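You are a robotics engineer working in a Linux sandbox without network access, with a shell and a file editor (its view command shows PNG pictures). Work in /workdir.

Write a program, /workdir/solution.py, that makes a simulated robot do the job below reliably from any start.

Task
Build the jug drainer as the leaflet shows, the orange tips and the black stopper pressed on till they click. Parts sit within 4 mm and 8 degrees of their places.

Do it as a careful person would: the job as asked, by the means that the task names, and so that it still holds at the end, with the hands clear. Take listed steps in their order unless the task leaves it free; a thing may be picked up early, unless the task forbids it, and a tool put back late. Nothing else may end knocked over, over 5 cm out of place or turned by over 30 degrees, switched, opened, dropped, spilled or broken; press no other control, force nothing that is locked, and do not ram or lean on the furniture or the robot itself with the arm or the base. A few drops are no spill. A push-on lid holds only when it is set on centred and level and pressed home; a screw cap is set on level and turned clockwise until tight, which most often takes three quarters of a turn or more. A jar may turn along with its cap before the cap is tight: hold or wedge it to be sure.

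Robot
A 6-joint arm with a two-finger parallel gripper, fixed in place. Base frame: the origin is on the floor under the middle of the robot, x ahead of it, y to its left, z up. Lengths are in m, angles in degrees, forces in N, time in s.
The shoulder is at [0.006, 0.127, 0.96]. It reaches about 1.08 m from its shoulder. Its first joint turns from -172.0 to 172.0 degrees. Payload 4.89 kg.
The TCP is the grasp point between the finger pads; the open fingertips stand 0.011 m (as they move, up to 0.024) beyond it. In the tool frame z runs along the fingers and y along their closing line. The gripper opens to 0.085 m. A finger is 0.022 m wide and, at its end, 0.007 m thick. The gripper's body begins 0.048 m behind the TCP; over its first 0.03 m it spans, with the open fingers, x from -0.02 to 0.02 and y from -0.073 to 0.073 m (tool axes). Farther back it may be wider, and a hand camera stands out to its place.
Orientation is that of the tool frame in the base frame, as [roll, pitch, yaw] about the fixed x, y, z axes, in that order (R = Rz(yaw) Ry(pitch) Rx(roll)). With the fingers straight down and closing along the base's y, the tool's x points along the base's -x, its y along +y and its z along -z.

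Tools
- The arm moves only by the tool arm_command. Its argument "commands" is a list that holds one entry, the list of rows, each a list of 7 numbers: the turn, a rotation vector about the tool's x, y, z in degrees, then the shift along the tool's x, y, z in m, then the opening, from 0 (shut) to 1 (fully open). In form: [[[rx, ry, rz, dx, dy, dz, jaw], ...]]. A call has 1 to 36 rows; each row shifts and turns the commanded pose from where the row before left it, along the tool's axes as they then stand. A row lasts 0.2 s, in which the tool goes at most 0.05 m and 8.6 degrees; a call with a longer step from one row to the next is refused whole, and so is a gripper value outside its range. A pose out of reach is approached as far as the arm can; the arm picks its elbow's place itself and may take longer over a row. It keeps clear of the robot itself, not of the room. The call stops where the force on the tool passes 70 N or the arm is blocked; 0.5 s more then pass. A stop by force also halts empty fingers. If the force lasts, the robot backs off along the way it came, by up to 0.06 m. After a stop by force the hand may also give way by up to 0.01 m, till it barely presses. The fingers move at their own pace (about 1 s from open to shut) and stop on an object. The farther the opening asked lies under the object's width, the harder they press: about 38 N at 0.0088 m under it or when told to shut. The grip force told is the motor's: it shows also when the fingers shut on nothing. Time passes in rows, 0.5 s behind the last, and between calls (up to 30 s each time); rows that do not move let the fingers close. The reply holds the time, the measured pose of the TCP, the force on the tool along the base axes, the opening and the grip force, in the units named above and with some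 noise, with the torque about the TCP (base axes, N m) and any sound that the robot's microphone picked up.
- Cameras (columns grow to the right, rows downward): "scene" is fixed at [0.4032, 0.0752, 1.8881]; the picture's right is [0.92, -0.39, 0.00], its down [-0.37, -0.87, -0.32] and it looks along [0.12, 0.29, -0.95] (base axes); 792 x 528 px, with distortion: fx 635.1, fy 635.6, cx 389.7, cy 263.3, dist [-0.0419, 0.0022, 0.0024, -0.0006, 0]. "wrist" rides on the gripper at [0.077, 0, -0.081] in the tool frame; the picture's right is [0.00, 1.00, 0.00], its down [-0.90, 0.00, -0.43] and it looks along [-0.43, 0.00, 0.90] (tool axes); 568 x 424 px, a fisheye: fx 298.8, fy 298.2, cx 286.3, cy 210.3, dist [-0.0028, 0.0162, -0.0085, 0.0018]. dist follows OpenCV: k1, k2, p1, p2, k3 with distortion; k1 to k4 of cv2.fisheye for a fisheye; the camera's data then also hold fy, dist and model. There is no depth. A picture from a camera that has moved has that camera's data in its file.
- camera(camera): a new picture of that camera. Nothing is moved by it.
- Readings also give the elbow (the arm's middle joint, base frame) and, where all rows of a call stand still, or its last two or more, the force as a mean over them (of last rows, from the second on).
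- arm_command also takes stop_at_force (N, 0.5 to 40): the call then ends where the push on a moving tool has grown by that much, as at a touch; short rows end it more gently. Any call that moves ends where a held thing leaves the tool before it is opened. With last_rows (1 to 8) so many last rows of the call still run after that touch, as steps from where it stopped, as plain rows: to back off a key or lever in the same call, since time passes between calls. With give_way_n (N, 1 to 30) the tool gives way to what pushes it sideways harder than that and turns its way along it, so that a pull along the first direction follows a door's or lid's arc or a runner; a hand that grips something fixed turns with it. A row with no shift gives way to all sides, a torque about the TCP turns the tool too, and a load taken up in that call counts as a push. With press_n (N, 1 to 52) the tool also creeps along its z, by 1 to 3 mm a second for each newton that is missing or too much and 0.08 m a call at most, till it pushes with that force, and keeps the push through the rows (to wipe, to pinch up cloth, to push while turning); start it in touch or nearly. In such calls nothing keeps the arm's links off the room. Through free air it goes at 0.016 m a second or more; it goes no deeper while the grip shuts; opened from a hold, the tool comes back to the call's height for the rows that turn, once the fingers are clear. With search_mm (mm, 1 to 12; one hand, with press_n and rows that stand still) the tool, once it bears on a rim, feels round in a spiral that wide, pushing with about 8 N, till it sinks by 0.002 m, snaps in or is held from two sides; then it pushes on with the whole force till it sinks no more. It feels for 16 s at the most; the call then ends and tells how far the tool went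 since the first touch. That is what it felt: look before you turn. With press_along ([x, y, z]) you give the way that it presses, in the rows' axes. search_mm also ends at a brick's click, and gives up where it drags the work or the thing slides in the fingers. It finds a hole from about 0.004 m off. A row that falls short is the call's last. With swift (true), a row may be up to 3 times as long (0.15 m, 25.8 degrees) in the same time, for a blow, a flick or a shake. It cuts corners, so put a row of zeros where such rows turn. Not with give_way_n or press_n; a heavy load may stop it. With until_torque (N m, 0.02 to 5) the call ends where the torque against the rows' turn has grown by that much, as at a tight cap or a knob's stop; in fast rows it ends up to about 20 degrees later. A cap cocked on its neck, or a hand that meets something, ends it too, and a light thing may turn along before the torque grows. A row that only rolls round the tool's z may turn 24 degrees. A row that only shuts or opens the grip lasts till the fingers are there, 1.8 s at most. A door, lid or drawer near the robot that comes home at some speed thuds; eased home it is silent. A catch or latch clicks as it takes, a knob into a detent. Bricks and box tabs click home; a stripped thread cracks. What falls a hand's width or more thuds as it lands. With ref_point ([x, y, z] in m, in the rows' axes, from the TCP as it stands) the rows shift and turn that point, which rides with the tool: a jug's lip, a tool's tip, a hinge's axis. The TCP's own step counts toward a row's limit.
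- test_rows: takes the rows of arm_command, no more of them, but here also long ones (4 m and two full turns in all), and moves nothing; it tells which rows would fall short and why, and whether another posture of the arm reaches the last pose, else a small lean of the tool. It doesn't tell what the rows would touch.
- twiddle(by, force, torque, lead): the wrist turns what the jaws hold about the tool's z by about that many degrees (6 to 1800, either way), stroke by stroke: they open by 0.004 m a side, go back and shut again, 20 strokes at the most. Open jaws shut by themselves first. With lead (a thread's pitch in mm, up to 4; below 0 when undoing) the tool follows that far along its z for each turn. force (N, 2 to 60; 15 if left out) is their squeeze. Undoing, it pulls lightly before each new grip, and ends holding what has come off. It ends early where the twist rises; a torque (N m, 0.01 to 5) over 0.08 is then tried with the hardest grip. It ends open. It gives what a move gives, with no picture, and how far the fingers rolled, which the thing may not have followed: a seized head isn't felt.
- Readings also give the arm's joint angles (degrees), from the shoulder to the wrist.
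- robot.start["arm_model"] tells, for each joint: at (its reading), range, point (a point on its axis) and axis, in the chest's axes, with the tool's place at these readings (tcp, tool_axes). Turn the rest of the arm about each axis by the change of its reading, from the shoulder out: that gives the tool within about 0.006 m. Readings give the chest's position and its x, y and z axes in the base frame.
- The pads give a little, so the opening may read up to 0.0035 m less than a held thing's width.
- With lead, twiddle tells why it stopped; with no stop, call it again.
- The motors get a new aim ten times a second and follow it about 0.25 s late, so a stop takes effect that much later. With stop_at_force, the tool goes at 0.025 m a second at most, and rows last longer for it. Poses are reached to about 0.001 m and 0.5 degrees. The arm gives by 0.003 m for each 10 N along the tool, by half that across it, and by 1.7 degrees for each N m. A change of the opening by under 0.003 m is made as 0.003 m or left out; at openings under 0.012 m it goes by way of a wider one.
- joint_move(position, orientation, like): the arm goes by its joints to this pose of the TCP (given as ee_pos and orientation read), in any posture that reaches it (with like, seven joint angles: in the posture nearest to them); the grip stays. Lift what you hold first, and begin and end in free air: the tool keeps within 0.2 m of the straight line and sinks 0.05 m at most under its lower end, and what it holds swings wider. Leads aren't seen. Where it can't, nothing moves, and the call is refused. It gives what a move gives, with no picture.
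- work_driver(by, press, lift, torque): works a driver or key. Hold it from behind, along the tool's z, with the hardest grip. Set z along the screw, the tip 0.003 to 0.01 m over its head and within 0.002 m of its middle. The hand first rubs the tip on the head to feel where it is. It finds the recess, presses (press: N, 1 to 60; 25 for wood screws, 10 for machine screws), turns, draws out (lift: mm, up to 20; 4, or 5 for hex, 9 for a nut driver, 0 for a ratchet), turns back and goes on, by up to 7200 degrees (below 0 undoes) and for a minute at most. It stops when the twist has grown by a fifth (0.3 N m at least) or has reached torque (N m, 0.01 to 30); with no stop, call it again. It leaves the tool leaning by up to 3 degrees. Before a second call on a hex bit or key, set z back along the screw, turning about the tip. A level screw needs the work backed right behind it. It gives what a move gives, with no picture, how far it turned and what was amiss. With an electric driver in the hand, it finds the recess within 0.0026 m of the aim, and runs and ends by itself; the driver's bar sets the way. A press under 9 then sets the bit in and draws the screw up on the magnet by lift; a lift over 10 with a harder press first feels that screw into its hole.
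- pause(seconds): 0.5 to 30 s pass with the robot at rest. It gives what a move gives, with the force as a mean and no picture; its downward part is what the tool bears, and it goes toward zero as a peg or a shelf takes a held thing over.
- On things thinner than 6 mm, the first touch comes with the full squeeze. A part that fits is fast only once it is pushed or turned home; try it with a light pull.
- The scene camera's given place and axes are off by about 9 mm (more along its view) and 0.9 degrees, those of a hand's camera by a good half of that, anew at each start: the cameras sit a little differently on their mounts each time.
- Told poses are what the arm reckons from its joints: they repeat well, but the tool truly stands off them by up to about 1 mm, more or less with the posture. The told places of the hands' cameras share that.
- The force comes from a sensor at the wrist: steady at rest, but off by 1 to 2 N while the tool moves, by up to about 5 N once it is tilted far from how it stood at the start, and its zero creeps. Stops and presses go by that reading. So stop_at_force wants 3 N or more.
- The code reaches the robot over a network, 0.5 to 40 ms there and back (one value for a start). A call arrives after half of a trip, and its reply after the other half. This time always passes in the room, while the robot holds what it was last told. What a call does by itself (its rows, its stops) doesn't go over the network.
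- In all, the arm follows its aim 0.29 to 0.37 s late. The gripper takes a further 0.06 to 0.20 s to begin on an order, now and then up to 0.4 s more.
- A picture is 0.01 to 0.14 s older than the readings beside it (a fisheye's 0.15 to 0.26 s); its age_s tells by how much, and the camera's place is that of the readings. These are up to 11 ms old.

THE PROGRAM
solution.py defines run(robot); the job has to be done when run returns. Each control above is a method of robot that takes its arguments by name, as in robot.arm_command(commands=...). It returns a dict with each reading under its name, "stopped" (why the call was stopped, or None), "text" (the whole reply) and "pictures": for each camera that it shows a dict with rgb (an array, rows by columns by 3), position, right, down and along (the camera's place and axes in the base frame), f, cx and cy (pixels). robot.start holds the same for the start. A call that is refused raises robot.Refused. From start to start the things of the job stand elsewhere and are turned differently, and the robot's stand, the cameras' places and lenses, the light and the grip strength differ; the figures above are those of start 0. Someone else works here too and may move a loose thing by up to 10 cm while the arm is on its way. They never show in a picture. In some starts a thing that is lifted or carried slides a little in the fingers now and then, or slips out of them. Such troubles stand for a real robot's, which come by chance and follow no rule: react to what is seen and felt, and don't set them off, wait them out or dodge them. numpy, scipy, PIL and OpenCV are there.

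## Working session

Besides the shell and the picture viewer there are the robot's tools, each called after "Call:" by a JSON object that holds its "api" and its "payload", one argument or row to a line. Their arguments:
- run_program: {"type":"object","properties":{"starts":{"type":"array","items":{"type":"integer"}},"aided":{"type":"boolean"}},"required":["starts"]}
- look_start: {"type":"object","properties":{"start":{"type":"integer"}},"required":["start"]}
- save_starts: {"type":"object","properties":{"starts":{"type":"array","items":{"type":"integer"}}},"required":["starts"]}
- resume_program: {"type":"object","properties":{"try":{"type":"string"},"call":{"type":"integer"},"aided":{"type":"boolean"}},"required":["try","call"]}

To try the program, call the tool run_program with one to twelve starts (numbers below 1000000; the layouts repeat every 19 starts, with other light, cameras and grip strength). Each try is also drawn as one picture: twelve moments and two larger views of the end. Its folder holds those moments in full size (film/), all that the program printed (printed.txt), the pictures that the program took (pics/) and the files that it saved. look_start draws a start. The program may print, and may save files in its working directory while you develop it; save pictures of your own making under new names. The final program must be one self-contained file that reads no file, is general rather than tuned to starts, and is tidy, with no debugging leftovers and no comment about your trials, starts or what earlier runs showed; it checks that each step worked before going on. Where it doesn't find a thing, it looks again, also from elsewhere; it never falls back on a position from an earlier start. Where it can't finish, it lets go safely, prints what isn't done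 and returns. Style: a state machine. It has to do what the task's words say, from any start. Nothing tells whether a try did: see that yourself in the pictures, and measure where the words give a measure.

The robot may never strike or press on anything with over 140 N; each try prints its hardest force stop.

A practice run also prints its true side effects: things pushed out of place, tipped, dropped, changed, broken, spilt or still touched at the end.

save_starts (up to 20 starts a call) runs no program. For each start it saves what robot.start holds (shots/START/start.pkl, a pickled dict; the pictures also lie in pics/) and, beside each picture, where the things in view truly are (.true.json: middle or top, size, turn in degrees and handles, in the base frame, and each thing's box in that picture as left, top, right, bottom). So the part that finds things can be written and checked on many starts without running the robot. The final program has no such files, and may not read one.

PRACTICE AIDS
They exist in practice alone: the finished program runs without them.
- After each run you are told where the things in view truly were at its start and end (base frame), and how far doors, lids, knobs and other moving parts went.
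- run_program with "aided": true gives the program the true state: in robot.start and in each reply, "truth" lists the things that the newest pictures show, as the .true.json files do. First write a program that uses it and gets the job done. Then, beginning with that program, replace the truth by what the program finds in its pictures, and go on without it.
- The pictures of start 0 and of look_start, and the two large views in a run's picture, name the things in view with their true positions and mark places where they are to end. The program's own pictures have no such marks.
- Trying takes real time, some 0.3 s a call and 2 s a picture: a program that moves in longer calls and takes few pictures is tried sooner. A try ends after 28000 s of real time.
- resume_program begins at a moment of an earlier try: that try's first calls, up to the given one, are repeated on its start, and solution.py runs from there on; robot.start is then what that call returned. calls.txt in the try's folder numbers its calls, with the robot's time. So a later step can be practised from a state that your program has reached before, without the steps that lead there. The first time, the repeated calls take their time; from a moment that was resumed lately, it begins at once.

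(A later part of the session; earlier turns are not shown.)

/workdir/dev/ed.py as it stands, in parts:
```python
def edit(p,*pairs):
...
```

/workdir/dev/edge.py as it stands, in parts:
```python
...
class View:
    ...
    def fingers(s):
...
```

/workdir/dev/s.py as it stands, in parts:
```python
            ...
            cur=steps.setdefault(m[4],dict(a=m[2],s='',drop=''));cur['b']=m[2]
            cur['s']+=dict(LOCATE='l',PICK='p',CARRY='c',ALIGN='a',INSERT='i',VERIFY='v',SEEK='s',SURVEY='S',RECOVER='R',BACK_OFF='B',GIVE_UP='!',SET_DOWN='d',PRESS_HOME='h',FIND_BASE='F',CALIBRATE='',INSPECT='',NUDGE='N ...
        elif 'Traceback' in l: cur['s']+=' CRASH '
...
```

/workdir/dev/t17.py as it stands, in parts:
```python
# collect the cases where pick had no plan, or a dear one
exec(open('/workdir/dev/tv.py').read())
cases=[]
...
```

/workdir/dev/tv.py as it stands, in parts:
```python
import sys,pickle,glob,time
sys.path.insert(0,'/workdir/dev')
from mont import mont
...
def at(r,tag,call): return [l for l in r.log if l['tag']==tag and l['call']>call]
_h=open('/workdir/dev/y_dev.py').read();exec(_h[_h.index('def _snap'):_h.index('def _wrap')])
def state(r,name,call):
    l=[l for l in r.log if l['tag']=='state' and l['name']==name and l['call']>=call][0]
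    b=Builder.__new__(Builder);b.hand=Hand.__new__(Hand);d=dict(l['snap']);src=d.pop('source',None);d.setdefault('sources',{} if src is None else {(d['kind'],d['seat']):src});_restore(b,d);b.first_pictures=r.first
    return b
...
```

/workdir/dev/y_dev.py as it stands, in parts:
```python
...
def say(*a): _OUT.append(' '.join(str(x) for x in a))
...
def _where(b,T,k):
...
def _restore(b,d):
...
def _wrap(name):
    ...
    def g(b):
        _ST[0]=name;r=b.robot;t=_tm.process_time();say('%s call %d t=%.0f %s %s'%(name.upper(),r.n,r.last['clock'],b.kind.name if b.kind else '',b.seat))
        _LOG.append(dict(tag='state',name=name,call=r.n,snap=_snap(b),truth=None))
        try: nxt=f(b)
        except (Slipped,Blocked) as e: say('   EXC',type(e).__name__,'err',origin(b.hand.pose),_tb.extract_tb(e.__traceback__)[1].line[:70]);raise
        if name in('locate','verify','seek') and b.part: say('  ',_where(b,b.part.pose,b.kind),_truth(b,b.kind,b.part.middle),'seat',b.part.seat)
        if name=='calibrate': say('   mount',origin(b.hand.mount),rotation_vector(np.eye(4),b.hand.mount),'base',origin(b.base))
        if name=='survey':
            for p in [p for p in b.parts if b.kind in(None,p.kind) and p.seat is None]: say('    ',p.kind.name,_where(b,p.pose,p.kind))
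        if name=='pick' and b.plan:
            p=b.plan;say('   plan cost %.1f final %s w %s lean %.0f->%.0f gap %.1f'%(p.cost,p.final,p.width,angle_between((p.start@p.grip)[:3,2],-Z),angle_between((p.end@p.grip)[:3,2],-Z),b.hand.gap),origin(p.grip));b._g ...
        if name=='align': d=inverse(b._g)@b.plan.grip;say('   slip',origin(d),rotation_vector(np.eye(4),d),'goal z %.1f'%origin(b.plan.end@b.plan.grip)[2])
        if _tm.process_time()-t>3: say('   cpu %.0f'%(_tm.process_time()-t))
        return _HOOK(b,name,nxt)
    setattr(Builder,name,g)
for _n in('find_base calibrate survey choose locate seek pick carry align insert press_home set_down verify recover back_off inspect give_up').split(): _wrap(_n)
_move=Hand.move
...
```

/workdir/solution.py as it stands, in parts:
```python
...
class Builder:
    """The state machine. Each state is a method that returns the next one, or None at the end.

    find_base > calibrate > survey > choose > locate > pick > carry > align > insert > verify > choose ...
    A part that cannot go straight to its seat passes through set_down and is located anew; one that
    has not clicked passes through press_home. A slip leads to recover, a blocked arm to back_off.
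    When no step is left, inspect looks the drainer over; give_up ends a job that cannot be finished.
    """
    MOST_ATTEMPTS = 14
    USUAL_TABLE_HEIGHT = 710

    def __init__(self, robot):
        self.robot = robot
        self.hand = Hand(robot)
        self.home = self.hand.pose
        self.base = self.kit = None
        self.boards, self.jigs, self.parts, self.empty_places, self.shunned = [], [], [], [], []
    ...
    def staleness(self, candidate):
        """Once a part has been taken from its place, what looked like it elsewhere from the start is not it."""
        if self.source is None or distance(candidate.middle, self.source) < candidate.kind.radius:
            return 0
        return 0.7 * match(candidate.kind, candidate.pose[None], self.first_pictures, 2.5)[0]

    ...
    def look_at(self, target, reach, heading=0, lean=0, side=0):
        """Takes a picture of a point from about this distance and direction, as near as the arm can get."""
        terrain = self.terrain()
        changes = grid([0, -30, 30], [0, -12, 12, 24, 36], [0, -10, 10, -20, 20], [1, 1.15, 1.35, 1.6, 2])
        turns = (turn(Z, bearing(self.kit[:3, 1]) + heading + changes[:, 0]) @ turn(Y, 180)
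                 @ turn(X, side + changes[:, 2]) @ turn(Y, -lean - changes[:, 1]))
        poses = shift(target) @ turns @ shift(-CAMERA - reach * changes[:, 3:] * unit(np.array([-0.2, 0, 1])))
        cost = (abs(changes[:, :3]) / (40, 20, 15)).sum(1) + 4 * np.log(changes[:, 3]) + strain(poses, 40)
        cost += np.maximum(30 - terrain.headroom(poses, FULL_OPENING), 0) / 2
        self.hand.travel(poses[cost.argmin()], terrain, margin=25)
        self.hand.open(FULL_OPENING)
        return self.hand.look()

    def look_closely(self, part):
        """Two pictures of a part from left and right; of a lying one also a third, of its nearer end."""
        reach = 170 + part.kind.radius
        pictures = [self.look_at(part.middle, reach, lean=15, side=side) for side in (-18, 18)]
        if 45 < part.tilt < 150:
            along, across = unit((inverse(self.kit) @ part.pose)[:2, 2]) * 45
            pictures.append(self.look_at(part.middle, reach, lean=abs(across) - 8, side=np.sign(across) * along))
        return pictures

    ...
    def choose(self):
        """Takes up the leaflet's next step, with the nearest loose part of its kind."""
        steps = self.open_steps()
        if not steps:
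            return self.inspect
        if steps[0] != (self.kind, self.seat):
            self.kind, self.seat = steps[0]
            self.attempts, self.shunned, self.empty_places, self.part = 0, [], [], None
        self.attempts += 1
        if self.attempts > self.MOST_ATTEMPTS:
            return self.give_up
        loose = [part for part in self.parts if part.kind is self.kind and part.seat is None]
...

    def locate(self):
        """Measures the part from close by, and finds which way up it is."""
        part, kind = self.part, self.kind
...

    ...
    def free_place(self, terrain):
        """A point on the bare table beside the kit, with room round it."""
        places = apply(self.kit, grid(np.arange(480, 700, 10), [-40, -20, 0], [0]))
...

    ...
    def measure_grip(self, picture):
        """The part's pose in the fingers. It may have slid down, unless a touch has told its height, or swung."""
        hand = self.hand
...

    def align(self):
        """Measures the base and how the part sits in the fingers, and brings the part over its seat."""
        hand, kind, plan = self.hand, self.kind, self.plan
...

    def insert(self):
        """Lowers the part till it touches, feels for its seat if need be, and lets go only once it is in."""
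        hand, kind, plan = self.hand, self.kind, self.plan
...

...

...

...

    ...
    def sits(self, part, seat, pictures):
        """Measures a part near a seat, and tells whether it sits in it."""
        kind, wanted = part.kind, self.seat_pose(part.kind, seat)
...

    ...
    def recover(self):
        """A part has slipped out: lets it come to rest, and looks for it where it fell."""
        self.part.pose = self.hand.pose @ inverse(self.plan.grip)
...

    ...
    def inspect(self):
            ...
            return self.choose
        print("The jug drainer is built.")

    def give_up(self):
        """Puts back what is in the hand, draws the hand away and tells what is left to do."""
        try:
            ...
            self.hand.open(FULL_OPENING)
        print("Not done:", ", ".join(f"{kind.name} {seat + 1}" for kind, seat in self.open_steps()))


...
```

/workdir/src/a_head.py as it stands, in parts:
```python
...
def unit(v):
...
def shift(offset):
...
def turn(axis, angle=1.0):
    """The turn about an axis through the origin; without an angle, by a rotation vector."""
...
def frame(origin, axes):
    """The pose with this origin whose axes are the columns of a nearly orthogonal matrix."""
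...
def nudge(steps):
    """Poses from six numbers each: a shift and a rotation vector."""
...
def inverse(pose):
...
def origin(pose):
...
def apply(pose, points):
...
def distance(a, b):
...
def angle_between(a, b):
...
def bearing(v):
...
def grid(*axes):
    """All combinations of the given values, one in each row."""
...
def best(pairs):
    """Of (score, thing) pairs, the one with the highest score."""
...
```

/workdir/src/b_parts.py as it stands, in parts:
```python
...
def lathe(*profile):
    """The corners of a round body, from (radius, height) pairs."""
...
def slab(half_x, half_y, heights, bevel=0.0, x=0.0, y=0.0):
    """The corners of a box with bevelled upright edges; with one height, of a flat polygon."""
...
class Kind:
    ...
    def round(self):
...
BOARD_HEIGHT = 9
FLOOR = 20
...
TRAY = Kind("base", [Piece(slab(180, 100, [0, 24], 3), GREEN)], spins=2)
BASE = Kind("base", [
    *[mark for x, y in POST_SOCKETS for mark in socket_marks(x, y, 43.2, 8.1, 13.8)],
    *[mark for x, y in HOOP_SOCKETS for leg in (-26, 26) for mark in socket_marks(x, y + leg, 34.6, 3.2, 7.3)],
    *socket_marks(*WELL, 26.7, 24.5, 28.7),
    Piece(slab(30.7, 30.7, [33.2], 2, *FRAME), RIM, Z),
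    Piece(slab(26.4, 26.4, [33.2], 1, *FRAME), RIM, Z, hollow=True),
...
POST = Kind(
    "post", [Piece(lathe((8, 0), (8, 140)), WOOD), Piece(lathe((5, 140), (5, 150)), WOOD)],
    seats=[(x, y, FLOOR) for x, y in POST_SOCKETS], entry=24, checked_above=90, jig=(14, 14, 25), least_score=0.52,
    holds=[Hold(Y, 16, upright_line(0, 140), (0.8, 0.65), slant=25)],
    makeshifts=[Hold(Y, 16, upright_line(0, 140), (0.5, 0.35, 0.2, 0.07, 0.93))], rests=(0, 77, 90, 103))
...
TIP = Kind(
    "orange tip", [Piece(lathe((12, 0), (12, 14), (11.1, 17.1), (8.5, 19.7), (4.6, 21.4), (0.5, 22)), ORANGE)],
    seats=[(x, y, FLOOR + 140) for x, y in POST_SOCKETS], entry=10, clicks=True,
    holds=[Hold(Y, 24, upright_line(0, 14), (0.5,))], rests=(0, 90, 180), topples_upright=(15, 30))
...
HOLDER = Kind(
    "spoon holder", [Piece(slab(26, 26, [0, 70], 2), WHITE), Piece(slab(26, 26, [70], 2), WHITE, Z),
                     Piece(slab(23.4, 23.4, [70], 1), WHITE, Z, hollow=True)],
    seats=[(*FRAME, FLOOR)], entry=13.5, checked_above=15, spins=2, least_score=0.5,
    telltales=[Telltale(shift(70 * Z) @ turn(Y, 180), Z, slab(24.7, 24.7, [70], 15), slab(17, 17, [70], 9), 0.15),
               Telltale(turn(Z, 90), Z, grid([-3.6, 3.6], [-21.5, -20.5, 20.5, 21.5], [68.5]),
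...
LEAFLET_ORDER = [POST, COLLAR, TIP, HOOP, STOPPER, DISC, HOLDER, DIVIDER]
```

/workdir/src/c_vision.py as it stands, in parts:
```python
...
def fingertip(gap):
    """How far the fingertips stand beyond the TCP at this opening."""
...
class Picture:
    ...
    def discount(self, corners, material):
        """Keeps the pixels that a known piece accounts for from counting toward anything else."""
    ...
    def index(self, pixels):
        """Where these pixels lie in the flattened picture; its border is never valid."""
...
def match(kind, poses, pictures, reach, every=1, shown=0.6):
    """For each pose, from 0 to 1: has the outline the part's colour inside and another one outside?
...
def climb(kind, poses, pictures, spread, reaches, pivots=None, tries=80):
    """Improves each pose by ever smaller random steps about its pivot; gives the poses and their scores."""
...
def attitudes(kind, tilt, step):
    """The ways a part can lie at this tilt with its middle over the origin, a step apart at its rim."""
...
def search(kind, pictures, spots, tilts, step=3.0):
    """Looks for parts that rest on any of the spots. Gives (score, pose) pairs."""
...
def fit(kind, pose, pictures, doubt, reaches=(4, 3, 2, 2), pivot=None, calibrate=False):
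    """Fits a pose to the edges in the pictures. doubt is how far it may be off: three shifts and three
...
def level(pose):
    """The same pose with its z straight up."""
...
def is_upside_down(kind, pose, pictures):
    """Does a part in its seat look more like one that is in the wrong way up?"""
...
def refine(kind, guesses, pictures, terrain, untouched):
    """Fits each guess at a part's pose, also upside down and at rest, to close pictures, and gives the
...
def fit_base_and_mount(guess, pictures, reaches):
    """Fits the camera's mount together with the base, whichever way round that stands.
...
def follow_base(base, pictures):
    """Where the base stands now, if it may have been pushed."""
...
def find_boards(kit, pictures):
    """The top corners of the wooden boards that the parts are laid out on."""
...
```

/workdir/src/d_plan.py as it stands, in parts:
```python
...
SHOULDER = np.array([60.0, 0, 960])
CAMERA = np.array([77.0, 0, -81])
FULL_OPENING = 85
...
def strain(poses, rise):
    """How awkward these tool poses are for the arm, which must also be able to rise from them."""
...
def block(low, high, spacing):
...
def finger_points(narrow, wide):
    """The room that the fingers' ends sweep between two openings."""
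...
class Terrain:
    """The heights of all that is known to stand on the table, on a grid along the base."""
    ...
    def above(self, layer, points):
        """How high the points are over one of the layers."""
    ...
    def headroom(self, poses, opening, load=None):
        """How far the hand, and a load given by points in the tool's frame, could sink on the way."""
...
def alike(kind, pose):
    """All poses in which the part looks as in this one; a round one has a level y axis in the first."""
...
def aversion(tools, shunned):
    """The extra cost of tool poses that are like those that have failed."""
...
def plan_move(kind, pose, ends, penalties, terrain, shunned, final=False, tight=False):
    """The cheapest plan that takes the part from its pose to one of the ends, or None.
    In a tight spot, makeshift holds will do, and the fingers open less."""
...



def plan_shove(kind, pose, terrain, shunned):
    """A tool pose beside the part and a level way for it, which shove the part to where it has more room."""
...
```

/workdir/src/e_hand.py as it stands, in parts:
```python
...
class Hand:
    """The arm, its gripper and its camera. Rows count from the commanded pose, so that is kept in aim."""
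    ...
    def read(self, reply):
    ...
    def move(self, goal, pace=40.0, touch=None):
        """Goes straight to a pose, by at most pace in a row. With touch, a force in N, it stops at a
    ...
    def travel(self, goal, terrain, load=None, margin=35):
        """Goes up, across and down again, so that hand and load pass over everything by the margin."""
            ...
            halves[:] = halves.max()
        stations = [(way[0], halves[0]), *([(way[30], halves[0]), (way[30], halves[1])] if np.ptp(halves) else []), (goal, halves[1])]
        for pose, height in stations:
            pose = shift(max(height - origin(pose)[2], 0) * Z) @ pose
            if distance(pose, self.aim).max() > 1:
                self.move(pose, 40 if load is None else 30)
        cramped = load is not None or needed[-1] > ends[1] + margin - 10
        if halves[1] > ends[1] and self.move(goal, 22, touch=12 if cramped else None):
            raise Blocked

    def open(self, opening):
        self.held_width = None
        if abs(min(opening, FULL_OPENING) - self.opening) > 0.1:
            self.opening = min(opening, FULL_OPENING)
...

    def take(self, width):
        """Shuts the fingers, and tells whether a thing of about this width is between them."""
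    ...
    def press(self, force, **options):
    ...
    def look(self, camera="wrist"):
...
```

```bash
cd /workdir && export OMP_NUM_THREADS=1 OPENBLAS_NUM_THREADS=1 && cat > /tmp/e.py <<'E'
import sys;sys.path.insert(0,'/workdir/dev')
from ed import edit
s=open('/workdir/src/d_plan.py').read()
s=s[:s.index('def plan_shove')]+'''def plan_shove(kind, pose, terrain, terrain_with_part, shunned):
    """A pose for the shut fingers beside the part, and a level way for them that shoves the part
    to where it has more room; or None."""
    body, middle = apply(pose, kind.surface), apply(pose, kind.middle)
    floor = body[:, 2].min()
    heading, lean, setback = grid(np.arange(0, 360, 15), [140, 160, 180, 200, 220], [17, 27]).T
    turns = turn(Z, heading) @ turn(Y, lean)
    lowest = apply(turns, finger_points(0, 0))[..., 2].min(1)
    turns = shift(np.c_[-fingertip(0) * turns[:, :2, 2], floor + 2.5 - lowest]) @ turns
    options = []
    for ahead in (terrain.kit @ turn(Z, np.arange(0, 360, 15)))[:, :3, 0]:
        in_line = abs((body - middle) @ np.cross(Z, ahead)) < 12
        rear = middle * (1, 1, 0) + ((body - middle) @ ahead)[in_line].min(initial=0) * ahead
        tools = shift(rear - setback[:, None] * ahead) @ turns
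        cost = terrain_with_part.cost(tools, 0, 0) + aversion(tools, shunned)
        for length in range(10, 131, 10):
            before, after = (abs(apply(inverse(terrain.kit), middle + step * ahead)[1]) for step in (0, length))
            moved, ways = body + length * ahead, (length + setback - 9)[:, None] * ahead
            cost = np.maximum(cost, terrain.cost(shift(ways) @ tools, 0, 0))
            if terrain.above(terrain.heights, moved).min() < -2.5 or after > max(before, 100) or cost.min() == np.inf:
                break
            around = moved[::7, None] * (1, 1, 0) + lathe((12, floor + 3), (45, floor + 60))[::2]
            crowding = (terrain.above(terrain.heights, around) < 0).mean()
            if length >= 30:
                options.append((-cost.min() - 40 * crowding - length / 100, (tools[cost.argmin()], ways[cost.argmin()])))
    return best(options)[1]

'''
open('/workdir/src/d_plan.py','w').write(s)
edit('src/e_hand.py',
("""        stations = [(way[0], halves[0]), *([(way[30], halves[0]), (way[30], halves[1])] if np.ptp(halves) else []), (goal, halves[1])]
        for pose, height in stations:
            pose = shift(max(height - origin(pose)[2], 0) * Z) @ pose
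""","""        for station, half in ((0, 0), (30, 0), (30, 1), (-1, 1)) if np.ptp(halves) else ((0, 0), (-1, 1)):
            pose = shift(max(halves[half] - origin(way[station])[2], 0) * Z) @ way[station]
"""),
("if distance(pose, self.aim).max() > 1:","if abs(pose - self.aim).max() > 0.05:"),
("if halves[1] > ends[1] and","if halves[1] > ends[1] + 0.05 and"),
("shift(max(halves[half] - origin(way[station])[2], 0) * Z)","shift(max(halves[half] - origin(way[station])[2], 0) * Z)"),
("    def open(self, opening):\n        self.held_width = None\n","    def open(self, opening):\n        self.held_width = None\n"))
E
python /tmp/e.py; cat > src/f_job.py <<'E'
# ---------------------------------------------------------------- the job

@dataclass(eq=False)
class Part:
    """One of the kit's parts: its pose if that is known, the place that it was first taken from,
    and the number of its seat once it is built in."""
    kind: Kind
    pose: np.ndarray = None
    source: np.ndarray = None
    seat: int = None

    @property
    def middle(self):
        return apply(self.pose, self.kind.middle)

    @property
    def tilt(self):
        tilt = angle_between(self.pose[:3, 2], Z)
        return min(tilt, 180 - tilt) if self.kind.reversible else tilt


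class Builder:
    """The state machine. Each state is a method that returns the next one, or None at the end.

    find_base > calibrate > survey > choose > locate > pick > carry > align > insert > verify > choose ...
    A part that is not where it was leads to seek. One that cannot go straight to its seat passes through
    set_down or shove and is located anew; one that has not clicked passes through press_home. A slip leads
    to recover, a blocked arm to back_off. After rough going, and when no step is left, inspect looks the
    drainer over; give_up ends a job that cannot be finished.
    """
    MOST_ATTEMPTS = 22
    MOST_REPAIRS = 6
    USUAL_TABLE_HEIGHT = 710

    def __init__(self, robot):
        self.robot = robot
        self.hand = Hand(robot)
        self.home = self.hand.pose
        self.parts = [Part(kind) for kind in LEAFLET_ORDER for _ in kind.seats]
        self.base = self.kit = self.first_pictures = None
        self.kind = self.seat = self.part = self.plan = None
        self.boards, self.jigs, self.empty_places, self.shunned = [], [], [], []
        self.attempts = self.insertions = self.blocks = self.surveys = self.repairs = 0

    def run(self):
        state = self.find_base
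        while state:
            try:
                state = state()
            except Slipped:
                state = self.recover
            except (Blocked, self.robot.Refused):
                state = self.back_off

    # ------------------------------------------------------------ what is known

    def known(self, without=None):
        return [part for part in self.parts if part.pose is not None and part is not without]

    def known_pieces(self, without=None):
        return [(apply(part.pose if part.seat is None else self.seat_pose(part.kind, part.seat), piece.corners), piece.material)
                for part in self.known(without) for piece in part.kind.pieces if piece.facing is None]

    def terrain(self, without=None):
        return Terrain(self.kit, self.boards, self.base, self.jigs + [corners for corners, _ in self.known_pieces(without)])

    def open_steps(self):
        built = {(part.kind, part.seat) for part in self.parts}
        return [(kind, seat) for kind in LEAFLET_ORDER for seat in range(len(kind.seats)) if (kind, seat) not in built]

    def seat_pose(self, kind, seat):
        return self.base @ shift(kind.seats[seat])

    def open_seats_near(self, point, radius):
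        return [seat for kind, seat in self.open_steps()
                if kind is self.kind and distance(origin(self.seat_pose(kind, seat))[:2], point[:2]) < radius]

    def credit(self, part, score, pose, pictures_before):
        """The score of a sighting of the part, less what speaks against it: that another part or a jig is there,
        that the place has proved empty, or that it looked the same before the part was taken from elsewhere."""
        kind, middle = part.kind, apply(pose, part.kind.middle)
        taken = [(other.middle, max(18, 0.6 * kind.radius) if other.kind is kind and other.seat is None else 12)
                 for other in self.known(without=part)]
        taken += [(jig.mean(0), 14) for jig in self.jigs] + [(place, 8) for place in self.empty_places]
        if any(distance(middle, place) < radius for place, radius in taken):
            return 0
        if part.source is None or distance(middle, part.source) < kind.radius:
            return score
        return score - 0.7 * match(kind, pose[None], pictures_before, 2.5)[0]

    def best_sighting(self, part, sightings):
        """Of (score, pose) pairs, the pose that is most surely this part's, and by what margin; or None."""
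        least = part.kind.least_score
        score, pose = best((self.credit(part, score, pose, self.first_pictures), pose)
                           for score, pose in sightings if score > least)
        return pose if score > least else None

    def spots_near(self, point, radius):
        offsets = grid(*[np.arange(-radius, radius + 1, 3)] * 2)
        return self.terrain().spots(apply(inverse(self.kit), point)[:2] + offsets[distance(offsets, 0) <= radius])

    # ------------------------------------------------------------ looking

    def look_at(self, target, reach, heading=0, lean=0, side=0):
        """Takes a picture of a point from about this distance and direction, as near as the arm can get."""
        terrain = self.terrain()
        changes = grid([0, -30, 30], [0, -12, 12, 24, 36], [0, -10, 10, -20, 20], [1, 1.15, 1.35, 1.6, 2])
        turns = (turn(Z, bearing(self.kit[:3, 1]) + heading + changes[:, 0]) @ turn(Y, 180)
                 @ turn(X, side + changes[:, 2]) @ turn(Y, -lean - changes[:, 1]))
        poses = shift(target) @ turns @ shift(-CAMERA - reach * changes[:, 3:] * unit(np.array([-0.2, 0, 1])))
        cost = (abs(changes[:, :3]) / (40, 20, 15)).sum(1) + 4 * np.log(changes[:, 3]) + strain(poses, 40)
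        cost += np.maximum(30 - terrain.headroom(poses, FULL_OPENING), 0) / 2
        self.hand.travel(poses[cost.argmin()], terrain, margin=25)
        self.hand.open(FULL_OPENING)
        return self.hand.look()

    def look_closely(self, part):
        """Two pictures of a part from left and right; of a lying one also a third, of its nearer end."""
        reach = 170 + part.kind.radius
        pictures = [self.look_at(part.middle, reach, lean=15, side=side) for side in (-18, 18)]
        if 45 < part.tilt < 150:
            along, across = unit((inverse(self.kit) @ part.pose)[:2, 2]) * 45
            pictures.append(self.look_at(part.middle, reach, lean=abs(across) - 8, side=np.sign(across) * along))
        return pictures

    def discount_known(self, pictures):
        for corners, material in self.known_pieces():
            for picture in pictures:
                picture.discount(corners, material)

    def rise_clear(self):
        self.hand.rise(max(origin(self.kit)[2] + 220 - origin(self.hand.aim)[2], 0))

    def adopt_base(self, pose):
        self.base = level(pose)
        away = self.base[:3, 1] @ (origin(self.base) - SHOULDER) > 0
        self.kit = self.base if away else self.base @ turn(Z, 180)

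    # ------------------------------------------------------------ states: finding the kit

    def find_base(self):
        hand = self.hand
        spots = grid(np.arange(-300, 1000, 16), np.arange(-1000, 1000, 16), [self.USUAL_TABLE_HEIGHT])
        spots = spots[abs(distance(spots[:, :2], 0) - 700) < 350]
        for swing in (0, 35, -35, 70, -70):
            hand.move(shift(100 * Z) @ turn(Z, swing) @ self.home)
            guesses = [(*best(search(TRAY, [picture], spots, [0], step=16)), origin(picture.camera))
                       for picture in (hand.look("scene"), hand.look())]
            for score, pose, eye in sorted(guesses, key=lambda guess: -guess[0]):
                if score < TRAY.least_score:
                    break
                ray = origin(pose) - eye
                self.adopt_base(shift(ray / ray[2] * (self.USUAL_TABLE_HEIGHT - origin(pose)[2])) @ pose)
                pictures = [self.look_at(origin(self.base), 430, side=side) for side in (-15, 15)]
                near = origin(self.base) + grid(*[np.arange(-100, 101, 10)] * 2, np.arange(-60, 61, 20))
                score, pose = best(search(TRAY, pictures, near, [0], step=8))
                if score > TRAY.least_score + 0.2:
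                    self.adopt_base(pose)
                    hand.white = np.mean([picture.white for picture in pictures], 0)
                    return self.calibrate
        return self.give_up

    def calibrate(self):
        """Measures the camera's mount and the base, from four sides."""
        for reach in (260, 300, 235):
            pictures = [self.look_at(apply(self.kit, (0, -10, FLOOR)), reach, *direction)
                        for direction in ((0, -25, 0), (80, -15, 15), (0, 10, 0), (-80, -15, -15))]
            score, (base, mount) = best(fit_base_and_mount(shift(rise * Z) @ self.base, pictures, reaches)
                                        for rise in (0, 7, -7) for reaches in ((16, 12, 8, 6, 4), (8, 6, 4)))
            if score > 0.48:
                self.hand.mount = mount
                self.adopt_base(base)
                return self.survey
        return self.give_up

    def survey(self):
        """Scans the table for the boards and for the parts whose places are not known."""
        first = self.surveys == 0
        lean, stagger = ((0, 0), (-15, 60), (12, -40))[self.surveys % 3]
        self.rise_clear()
        pictures = [self.look_at(apply(self.kit, (x + stagger, -35, 0)), 330, lean=lean) for x in range(-480, 600, 118)]
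        self.surveys += 1
        if first:
            self.first_pictures, self.boards = pictures, find_boards(self.kit, pictures)
        self.discount_known(pictures)
        spots = self.terrain().spots(grid(np.arange(-660, 780, 3), np.arange(-210, 160 if first else 250, 3)))
        for kind in LEAFLET_ORDER if first else [self.kind]:
            sightings = search(kind, pictures, spots, [0] if first else kind.rests)
            for part in self.parts:
                if part.kind is kind and part.pose is None:
                    part.pose = self.best_sighting(part, sightings)
                    if first and kind.jig and part.pose is not None:
                        foot = level(part.pose)
                        foot[2, 3] = origin(self.kit)[2] + BOARD_HEIGHT
                        self.jigs.append(apply(foot, slab(*kind.jig[:2], [0, kind.jig[2]])))
        self.empty_places = []
        return self.choose

    # ------------------------------------------------------------ states: building in one part

    def choose(self):
        """Takes up the leaflet's next step, with the nearest loose part of its kind."""
        steps = self.open_steps()
        if not steps:
            return self.inspect
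        if steps[0] != (self.kind, self.seat):
            self.kind, self.seat = steps[0]
            self.attempts, self.blocks, self.shunned, self.empty_places, self.part = 0, 0, [], [], None
        self.attempts += 1
        if self.attempts > self.MOST_ATTEMPTS:
            return self.give_up
        loose = [part for part in self.known() if part.kind is self.kind and part.seat is None]
        if not loose:
            self.attempts += 4
            return self.survey
        if self.part not in loose:
            self.part = min(loose, key=lambda part: distance(part.middle, origin(self.seat_pose(self.kind, self.seat))))
        return self.locate

    def locate(self):
        """Measures the part from close by, and finds which way up it is."""
        part, kind = self.part, self.kind
        pictures = self.look_closely(part)
        for seat in self.open_seats_near(part.middle, 12):
            if self.sits(part, seat, pictures):
                self.seat = seat
                return self.press_home if kind.clicks else self.verify
        spots = self.spots_near(part.middle, 12)
        spots = np.vstack([spots, spots * (1, 1, 0) + apply(part.pose, kind.corners)[:, 2].min() * Z])
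        guesses = [part.pose] + [self.best_sighting(part, search(kind, pictures, spots, [tilt])) for tilt in kind.rests]
        pose = refine(kind, [guess for guess in guesses if guess is not None], pictures, self.terrain(), part.source is None)
        if self.credit(part, match(kind, pose[None], pictures, 1.5)[0], pose, self.first_pictures) < 0.8 * kind.least_score:
            self.empty_places.append(part.middle)
            return self.seek
        part.pose = pose
        for seat in self.open_seats_near(part.middle, 5) if kind.clicks else []:
            if abs(part.middle - apply(self.seat_pose(kind, seat), kind.middle))[2] < 12:
                self.seat = seat
                return self.press_home
        return self.pick

    def seek(self):
        """Looks for the part round about its last place: in the seats, lying flat, and then leaning."""
        part, kind = self.part, self.kind
        place, part.pose = part.middle * (1, 1, 0) + origin(self.kit) * Z, None
        self.rise_clear()
        pictures = [self.look_at(place, 310, lean=lean, side=side) for lean, side in ((5, -20), (-18, 0), (5, 20))]
        seats = self.open_seats_near(place, 170)
        for seat in seats:
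            found = Part(kind)
            self.sits(found, seat, pictures)
            if found.pose is not None and self.credit(part, 1, found.pose, self.first_pictures) > 0.6:
                part.pose = found.pose
                return self.choose
        self.discount_known(pictures)
        spots = self.spots_near(place, 170)
        spots = np.vstack([spots, spots[spots[:, 2] > origin(self.kit)[2] + 15] + 13 * Z,
                           *(origin(self.seat_pose(kind, seat)) + block((-6, -6, 0), (6, 6, 68), 4) for seat in seats)])
        for tilts in (kind.rests, kind.leanings):
            part.pose = self.best_sighting(part, search(kind, pictures, spots, tilts))
            if part.pose is not None:
                return self.choose
        return self.survey

    def free_place(self, terrain):
        """A point on the bare table beside the kit, with room round it."""
        places = apply(self.kit, grid(np.arange(480, 700, 10), [-40, -20, 0], [0]))
        around = places[:, None] + lathe((0, 0), (40, 0), (70, 0), (100, 0))
        crowding = (terrain.above(terrain.heights, around) < -1).sum(1)
        return places[(crowding + distance(places, origin(self.kit)) / 100).argmin()]

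    def make_plan(self, part, terrain, shunned, look_ahead=True):
        """A plan that builds the part in, or else one that sets it down where it can be taken better:
        upright, lying, or just as it is."""
        kind, plans = self.kind, []
        if kind.jig or part.tilt < 45:
            ends = alike(kind, shift(kind.let_go * Z) @ self.seat_pose(kind, self.seat))
            plans.append(plan_move(kind, part.pose, ends, 0, terrain, shunned, final=True))
            if plans[0] and plans[0].cost < 7:
                return plans[0]
        place = self.free_place(terrain)
        places = shift(place + Z) @ turn(Z, np.arange(0, 360, 30))
        in_the_open = distance(part.middle, place) < 70
        if not kind.jig and (part.tilt > 45 or not in_the_open):
            ends = np.concatenate([places @ attitudes(kind, tilt, np.inf)[0] for tilt in (0, *kind.topples_upright)])
            plans.append(plan_move(kind, part.pose, ends, 3, terrain, shunned))
        if look_ahead and 90 - 5 < max(tilt for tilt in kind.rests if tilt <= 90):
            ends = places[::2] @ attitudes(kind, max(tilt for tilt in kind.rests if tilt <= 90), np.inf)[0]
            sequels = [self.make_plan(Part(kind, end), terrain, [], look_ahead=False) for end in ends]
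            penalties = np.array([3 + sequel.cost if sequel else np.inf for sequel in sequels])
            plans.append(plan_move(kind, part.pose, ends, penalties, terrain, shunned))
        if look_ahead and not in_the_open and not any(plans):
            bottom = part.middle * (1, 1, 0) + apply(part.pose, kind.corners)[:, 2].min() * Z
            plans.append(plan_move(kind, part.pose, places @ shift(-bottom) @ part.pose, 0, terrain, shunned, tight=True))
        return min(filter(None, plans), key=lambda plan: plan.cost, default=None)

    def pick(self):
        hand, part, kind = self.hand, self.part, self.kind
        self.plan = plan = self.make_plan(part, self.terrain(without=part), self.shunned)
        if plan is None:
            return self.shove
        self.shunned.append(plan.start @ plan.grip)
        hand.travel(shift(55 * Z) @ plan.start @ plan.grip, self.terrain(), margin=25)
        picture = hand.look()
        pose = fit(kind, plan.start, [picture], [1.5, 1.5, 0.2, 0.3, 0.3, 0.5], (4, 3, 2))
        if match(kind, pose[None], [picture], 1.5, shown=0.3)[0] < 0.6 * kind.least_score:
            return self.choose
        tool = pose @ plan.grip
        hand.open(plan.opening)
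        hand.move(shift(28 * Z) @ tool)
        if hand.move(tool, 3, touch=5):
            if origin(hand.pose)[2] > origin(tool)[2] + 4:
                hand.rise(45, 10)
                return self.choose
            hand.rise(0.7 + fingertip(plan.width) - fingertip(hand.gap))
        if not hand.take(plan.width):
            self.release()
            return self.choose
        self.shunned.pop()
        self.insertions = 0
        part.source = part.middle if part.source is None else part.source
        plan.grip = shift((origin(hand.pose) - origin(tool))[2] * pose[2, :3]) @ plan.grip
        hand.rise(20, 10)
        return self.carry if plan.final else self.set_down

    def carry_to(self, pose):
        load = apply(inverse(self.plan.grip), self.kind.surface)
        self.hand.travel(pose @ self.plan.grip, self.terrain(without=self.part), load, margin=22 + 25 * min(self.blocks, 3))

    def carry(self):
        self.carry_to(shift((self.kind.entry - self.kind.let_go + 20) * Z) @ self.plan.end)
        return self.align

    def measure_grip(self, picture):
        """The part's pose in the fingers. It may have slid down, unless a touch has told its height, or swung."""
        hand = self.hand
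        sideways = unit(hand.pose[:3, 1] * (1, 1, 0))
        pivot = frame(apply(hand.pose, 10 * Z), np.c_[np.cross(sideways, Z), sideways, Z])
        slides = [0] if self.insertions else np.arange(-18, 2, 1.5)
        slips = grid([-2, 0, 2], [0], slides, [0], np.arange(-15, 15.1, 0.5), [0])
        poses = pivot @ nudge(slips) @ inverse(pivot) @ hand.pose @ inverse(self.plan.grip)
        scores = match(self.kind, poses, [picture], 2.5, shown=0.15) - (abs(slips) / (40, 1, 300, 1, 80, 1)).sum(1)
        sway = np.degrees(0.25 / self.kind.radius)
        return fit(self.kind, poses[scores.argmax()], [picture], [0.15, 0.05, 0.3, sway / 3, sway, 0.1], (3, 2, 2), pivot)

    def align(self):
        """Measures the base and how the part sits in the fingers, and brings the part over its seat."""
        hand, kind, plan = self.hand, self.kind, self.plan
        for _ in range(3):
            picture = hand.look()
            base = level(fit(BASE, self.base, [picture], [1, 1, 0.01, 0.01, 0.01, 0.1]))
            plan.end, self.base = base @ inverse(self.base) @ plan.end, base
            pose = self.measure_grip(picture)
            plan.slide += origin(hand.pose @ inverse(plan.grip))[2] - origin(pose)[2]
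            plan.grip = inverse(pose) @ hand.pose
            goal = shift((kind.entry - kind.let_go + 9) * Z) @ plan.end
            miss = distance(apply(pose, kind.corners)[:, :2], apply(goal, kind.corners)[:, :2]).max()
            hand.move(goal @ plan.grip, 10)
            if miss < 2:
                break
        return self.insert

    def insert(self):
        """Lowers the part till it touches, feels for its seat if need be, and lets go only once it is in."""
        hand, kind, plan = self.hand, self.kind, self.plan
        goal, rim = plan.end @ plan.grip, kind.entry - kind.let_go

        def height():
            return origin(hand.pose)[2] - origin(goal)[2]

        def is_in():
            return hand.clicked or height() < 4 or height() + plan.slide < (rim - 1.7 if kind.clicks else min(0.55 * rim, 22))

        touched = hand.move(shift(-(plan.slide + 6) * Z) @ goal, 2.5, touch=5)
        touch = height()
        if touched and not is_in() and (self.insertions or not kind.jig):
            hand.press(10, search_mm=4)
        if (touched or kind.let_go) and is_in():
            if not kind.let_go and not hand.clicked:
                hand.press(30 if kind.clicks else 8)
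            self.part.pose = self.seat_pose(kind, self.seat)
            self.release()
            return self.press_home if kind.clicks and not hand.clicked else self.verify
        slid = max(touch - rim, -plan.slide)
        plan.grip, plan.slide = shift(slid * plan.end[2, :3]) @ plan.grip, plan.slide + slid
        hand.rise(rim + slid + 9 - height(), 8)
        self.insertions += 1
        if self.insertions < 3:
            return self.align
        plan.end, plan.final = plan.start, False
        return self.set_down

    def release(self):
        self.hand.open(self.plan.opening)
        self.hand.aim = self.hand.pose
        self.hand.rise(50)

    def press_home(self):
        """Presses the part on from above with the shut fingers, and feels how high it then stands."""
        hand, part = self.hand, self.part
        top = apply(self.seat_pose(self.kind, self.seat), 2 * self.kind.middle)
        tools = shift(top + fingertip(0) * Z) @ turn(Z, np.arange(0, 360, 30)) @ turn(Y, 180)
        tool = tools[self.terrain(without=part).cost(tools, 0, 0).argmin()]
        hand.travel(shift(30 * Z) @ tool, self.terrain(), margin=20)
        hand.open(0)
        hand.clicked = False
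        touched = hand.move(shift(-4 * Z) @ tool, 2, touch=5)
        if touched:
            hand.press(38)
        height = origin(hand.pose)[2] - origin(tool)[2]
        hand.rise(40)
        if hand.clicked or touched and height < 2:
            part.seat = self.seat
            return self.choose
        self.empty_places.append(part.middle)
        return self.seek

    def sits(self, part, seat, pictures):
        """Measures a part near a seat, and tells whether it sits in it."""
        kind, wanted = part.kind, self.seat_pose(part.kind, seat)
        starts = nudge(grid([0], [0], np.arange(0, min(kind.entry, 15) + 1, 3), [0], [0], [0])) @ np.eye(4)
        starts = wanted @ starts
        poses, scores = climb(kind.crown, starts, pictures, [0.5, 0.5, 1, 2.5, 2.5, 1], [2.5, 2, 1.5, 1.5], starts)
        pose = poses[(scores - np.arange(len(poses)) / 100).argmax()]
        pose = fit(kind.crown, pose, pictures, [0.3, 0.3, 1, 1, 1, 1], pivot=shift(origin(pose)))
        if match(kind.crown, pose[None], pictures, 1.5)[0] < 0.48:
            return False
        part.pose = pose @ kind.flip if kind in (POST, HOLDER) and is_upside_down(kind, pose, pictures) else pose
        offset = part.middle - apply(wanted, kind.middle)
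        return distance(np.maximum(offset, (-99, -99, 0)), 0) < 4 and part.tilt < 6 + 120 / kind.radius

    def verify(self):
        if self.sits(self.part, self.seat, self.look_closely(self.part)):
            self.part.seat = self.seat
        return self.choose

    # ------------------------------------------------------------ states: trouble and the end

    def set_down(self):
        self.carry_to(shift(30 * Z) @ self.plan.end)
        self.hand.move(shift(-4 * Z) @ self.plan.end @ self.plan.grip, 2, touch=4)
        self.part.pose = self.plan.end
        self.release()
        return self.inspect if self.insertions or self.blocks else self.choose

    def shove(self):
        """Shoves a part that the fingers cannot get round to where they can."""
        hand, part, terrain = self.hand, self.part, self.terrain()
        plan = plan_shove(part.kind, part.pose, self.terrain(without=part), terrain, self.shunned)
        if plan is None:
            self.attempts += 2
            self.empty_places.append(part.middle)
            return self.seek
        tool, way = plan
        self.shunned.append(tool)
        hand.open(0)
        hand.travel(shift(30 * Z) @ tool, terrain, margin=25)
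        if hand.move(shift(-1.5 * Z) @ tool, 3, touch=4):
            hand.rise(1)
        start = origin(hand.aim)
        hand.move(shift(way) @ hand.aim, 5, touch=6)
        gone = (origin(hand.aim) - start) * (1, 1, 0)
        part.source = part.middle if part.source is None else part.source
        part.pose = shift(gone - unit(gone) * min(12, distance(gone, 0))) @ part.pose
        hand.move(shift(50 * Z - 6 * unit(way)) @ hand.aim, 15)
        return self.inspect

    def recover(self):
        """A part has slipped out: lets it come to rest, and looks for it where it fell."""
        self.part.pose = self.hand.pose @ inverse(self.plan.grip)
        self.hand.open(self.plan.opening)
        self.robot.pause(seconds=2)
        self.hand.rise(50)
        return self.seek

    def back_off(self):
        """Draws a blocked arm up from things, or, high over them, in toward its first place."""
        hand = self.hand
        self.attempts += 1
        self.blocks += bool(hand.stopped)
        if self.attempts > self.MOST_ATTEMPTS or self.kit is None:
            return self.give_up
        high = origin(hand.pose)[2] > origin(self.kit)[2] + 250
        hand.move(shift(70 * unit((origin(self.home) - origin(hand.aim)) * (1, 1, 0)) if high else 45 * Z) @ hand.aim, 10)
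        if hand.held_width:
            return self.carry if self.plan.final else self.set_down
        return self.inspect if self.surveys else self.find_base

    def inspect(self):
        """Looks over the base and what is built, with the hand clear; what is out of place is taken up again."""
        self.rise_clear()
        pictures = [self.look_at(apply(self.kit, (x, -10, 60)), 290, lean=lean, side=side)
                    for x, lean, side in ((-90, 15, 15), (0, -10, 0), (90, 15, -15))]
        self.base = follow_base(self.base, pictures)
        capped = [part.seat for part in self.parts if part.kind is TIP]
        for part in self.parts:
            if part.seat is None or part.kind.clicks or part.kind is POST and part.seat in capped:
                continue
            part.pose = self.seat_pose(part.kind, part.seat)
            if not self.sits(replace(part), part.seat, pictures) and not self.sits(part, part.seat, self.look_closely(part)):
                part.seat = None
                self.repairs += 1
        if not self.open_steps():
            print("The jug drainer is built.")
            return None
        return self.give_up if self.repairs > self.MOST_REPAIRS else self.choose

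    def give_up(self):
        """Puts back what is in the hand, draws the hand away and tells what is left to do."""
        try:
            if self.hand.held_width:
                self.plan.end = self.plan.start
                self.set_down()
            if self.kit is not None:
                self.rise_clear()
        except (Slipped, Blocked, self.robot.Refused):
            self.hand.open(FULL_OPENING)
        print("Not done:", ", ".join(f"{kind.name} {seat + 1}" for kind, seat in self.open_steps()))


def run(robot):
    Builder(robot).run()
E
python - <<'E'
import sys;sys.path.insert(0,'/workdir/dev')
from ed import edit
edit('src/f_job.py',
("credit(self, part, score, pose, pictures_before)","credit(self, part, score, pose)"),("pose[None], pictures_before, 2.5","pose[None], self.first_pictures, 2.5"),
(", pose, self.first_pictures), pose)\n                           for score",", pose), pose) for score"),("[0], pose, self.first_pictures) <","[0], pose) <"),("found.pose, self.first_pictures)","found.pose)"),
(", and by what margin; or None",", or None"),
("""        if look_ahead and 90 - 5 < max(tilt for tilt in kind.rests if tilt <= 90):
            ends = places[::2] @ attitudes(kind, max(tilt for tilt in kind.rests if tilt <= 90), np.inf)[0]
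""","""        lying = min(kind.rests, key=lambda tilt: abs(tilt - 90))
        if look_ahead and abs(lying - 90) < 5:
            ends = places[::2] @ attitudes(kind, lying, np.inf)[0]
"""))
edit('dev/y_dev.py',("'find_base calibrate","'shove find_base calibrate"),
("if name in('locate','verify','seek') and b.part:","if name in('locate','verify','seek') and b.part and b.part.pose is not None:"),
("if b.kind in(None,p.kind) and p.seat is None]: say('    ',p.kind.name,_where(b,p.pose,p.kind))","if b.kind in(None,p.kind) and p.seat is None]: say('    ',p.kind.name,p.pose is not None and _where(b,p.pose,p.kind))"))
edit('dev/s.py',("NUDGE='N'","SHOVE='N'"),("INSPECT=''","INSPECT='I'"))
edit('dev/tv.py',("d=dict(l['snap']);src=d.pop('source',None);d.setdefault('sources',{} if src is None else {(d['kind'],d['seat']):src});_restore(b,d);","upgrade(b,l['snap']);"),
("def state(r,","""def upgrade(b,d):
    d=dict(d);d['plan']=d['plan'] and {'opening':d['plan']['width']+13,**d['plan']};src=d.pop('sources',{});d.setdefault('blocks',0);_restore(b,d)
    if b.part and (d['kind'],d['seat']) in src: b.part.source=src[d['kind'],d['seat']]
def state(r,"""))
E
cat > dev/t18.py <<'E'
exec(open('/workdir/dev/tv.py').read())
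cases=pickle.load(open('/tmp/cases_%s.pkl'%sys.argv[1],'rb'))
for i,c in enumerate(cases):
    if len(sys.argv)>2 and str(i) not in sys.argv[2:]: continue
    b=Builder.__new__(Builder);b.hand=Hand.__new__(Hand);upgrade(b,c['snap']);t=time.time();part=b.part;k=b.kind;K=inverse(b.kit)
    ter=b.terrain(without=part);p=b.make_plan(part,ter,[]);s='%d %s %s tilt %.0f: '%(i,k.name,apply(K,part.middle).round(),part.tilt)
    if p: s+='c%.1f(%s) %s w%d/%d grip %s lean %.0f>%.0f endtilt %.0f'%(p.cost,c['cost'] and round(c['cost']),p.final,p.width,p.opening,origin(p.grip).round(),angle_between((p.start@p.grip)[:3,2],-Z),angle_between((p.end@p.grip)[:3,2],-Z),angle_between(p.end[:3,2],Z))
    else:
        q=plan_shove(k,part.pose,ter,b.terrain(),[])
        if q:
            n=b.make_plan(Part(k,shift(q[1]-8*unit(q[1]))@part.pose),ter,[])
            s+='SHOVE from %s by %s lean %.0f then %s'%(apply(K,origin(q[0])).round(),(K[:3,:3]@q[1]).round(),angle_between(q[0][:3,2],-Z),n and round(n.cost,1))
        else: s+='NONE'
    print(s,'%.0fs'%(time.time()-t),flush=True)
E
dev/mk.sh; python dev/t18.py 015 0 1 2 6 8 9 10 11 12 16 17 18 22 23 26 27 29 30 32 34 35 36 37 38 39 40 42 44
```

```text
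0 post [-288.  151.   23.] tilt 105: c14.3(14) False w16/29 grip [-18.   0.  80.] lean 15>30 endtilt 90 2s
1 post [-149.  143.    8.] tilt 89: c10.8(10) True w16/29 grip [-17.   0. 129.] lean 44>45 endtilt 0 1s
2 post [-146.  122.    8.] tilt 90: c11.4(11) True w16/29 grip [-20.   0. 123.] lean 30>60 endtilt 0 1s
6 stopper [529.  17.  10.] tilt 180: c13.7(16) False w24/37 grip [-17.   0.  -7.] lean 45>45 endtilt 90 1s
8 stopper [159. -53.  20.] tilt 89: NONE 1s
9 spoon holder [171. 102.  26.] tilt 90: c11.0(11) False w52/65 grip [-3.  0. 46.] lean 0>0 endtilt 90 1s
10 orange tip [ 86. 116.  10.] tilt 163: SHOVE from [116. 116.  25.] by [-38.   0.   0.] lean 0 then 4.4 2s
11 orange tip [41. 77. 31.] tilt 180: c3.2(None) False w24/31 grip [ -5.   0. -13.] lean 15>15 endtilt 180 1s
12 orange tip [-157.   62.   37.] tilt 178: c13.9(14) False w24/37 grip [-17.   0.  -6.] lean 53>38 endtilt 90 1s
16 hoop [-87. -35.  25.] tilt 86: c3.4(None) False w12/19 grip [-21. -14.  85.] lean 15>15 endtilt 86 1s
17 hoop [-105.  -44.   36.] tilt 81: c6.0(None) False w12/19 grip [-20. -20.  85.] lean 42>42 endtilt 81 1s
18 hoop [-114.  -52.   25.] tilt 86: NONE 1s
22 post [-65.  34.  42.] tilt 103: c1.8(None) False w16/23 grip [-6.  0. 68.] lean 9>9 endtilt 103 2s
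23 collar [50. 63. 25.] tilt 0: c7.1(None) True w52/65 grip [ 0.  0. 26.] lean 0>0 endtilt 0 1s
26 hoop [-233. -100.    5.] tilt 90: c2.6(None) False w12/19 grip [-23.   3.  85.] lean 9>9 endtilt 90 1s
27 stopper [ 426. -102.   19.] tilt 180: c15.2(18) False w24/37 grip [-17.   0.  -7.] lean 45>45 endtilt 90 1s
29 spoon holder [57. 56. 46.] tilt 90: c13.3(None) False w52/59 grip [-20.   0.  76.] lean 45>45 endtilt 90 1s
30 collar [76. 38. 25.] tilt 0: c6.1(None) True w52/65 grip [-2.  0. 24.] lean 7>8 endtilt 0 0s
32 stopper [341. -39.  20.] tilt 89: c11.5(12) False w24/37 grip [-19.   0.   8.] lean 8>8 endtilt 90 1s
34 drain disc [186. -55.  15.] tilt 129: c3.9(None) False w48/55 grip [-14.   0. -12.] lean 13>6 endtilt 129 0s
35 hoop [-75. -54.  41.] tilt 111: c13.6(14) False w58/71 grip [-19.   0.  42.] lean 11>32 endtilt 88 1s
36 hoop [-68.  -5.  25.] tilt 89: c6.7(None) False w12/19 grip [-24.  18.  85.] lean 22>22 endtilt 89 1s
37 post [-191.  -12.    8.] tilt 90: SHOVE from [-191.   80.   26.] by [ -0. -88.   0.] lean 0 then 4.5 2s
38 collar [-262.    6.   43.] tilt 80: c11.6(12) False w52/65 grip [-11.   0.  24.] lean 51>30 endtilt 0 2s
39 stopper [260. -66.  18.] tilt 180: c2.6(None) False w24/31 grip [ 0.  0. -9.] lean 0>0 endtilt 180 1s
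40 spoon holder [266.  37.  35.] tilt 90: c1.5(None) False w52/59 grip [ 0.  3. 35.] lean 8>8 endtilt 90 3s
42 divider [267. 100.   7.] tilt 84: c5.9(6) True w45/58 grip [20.  0. 92.] lean 41>45 endtilt 0 0s
44 divider [406.  90.   8.] tilt 90: SHOVE from [334.  90.  31.] by [128.  -0.   0.] lean 0 then 6.7 1s
```

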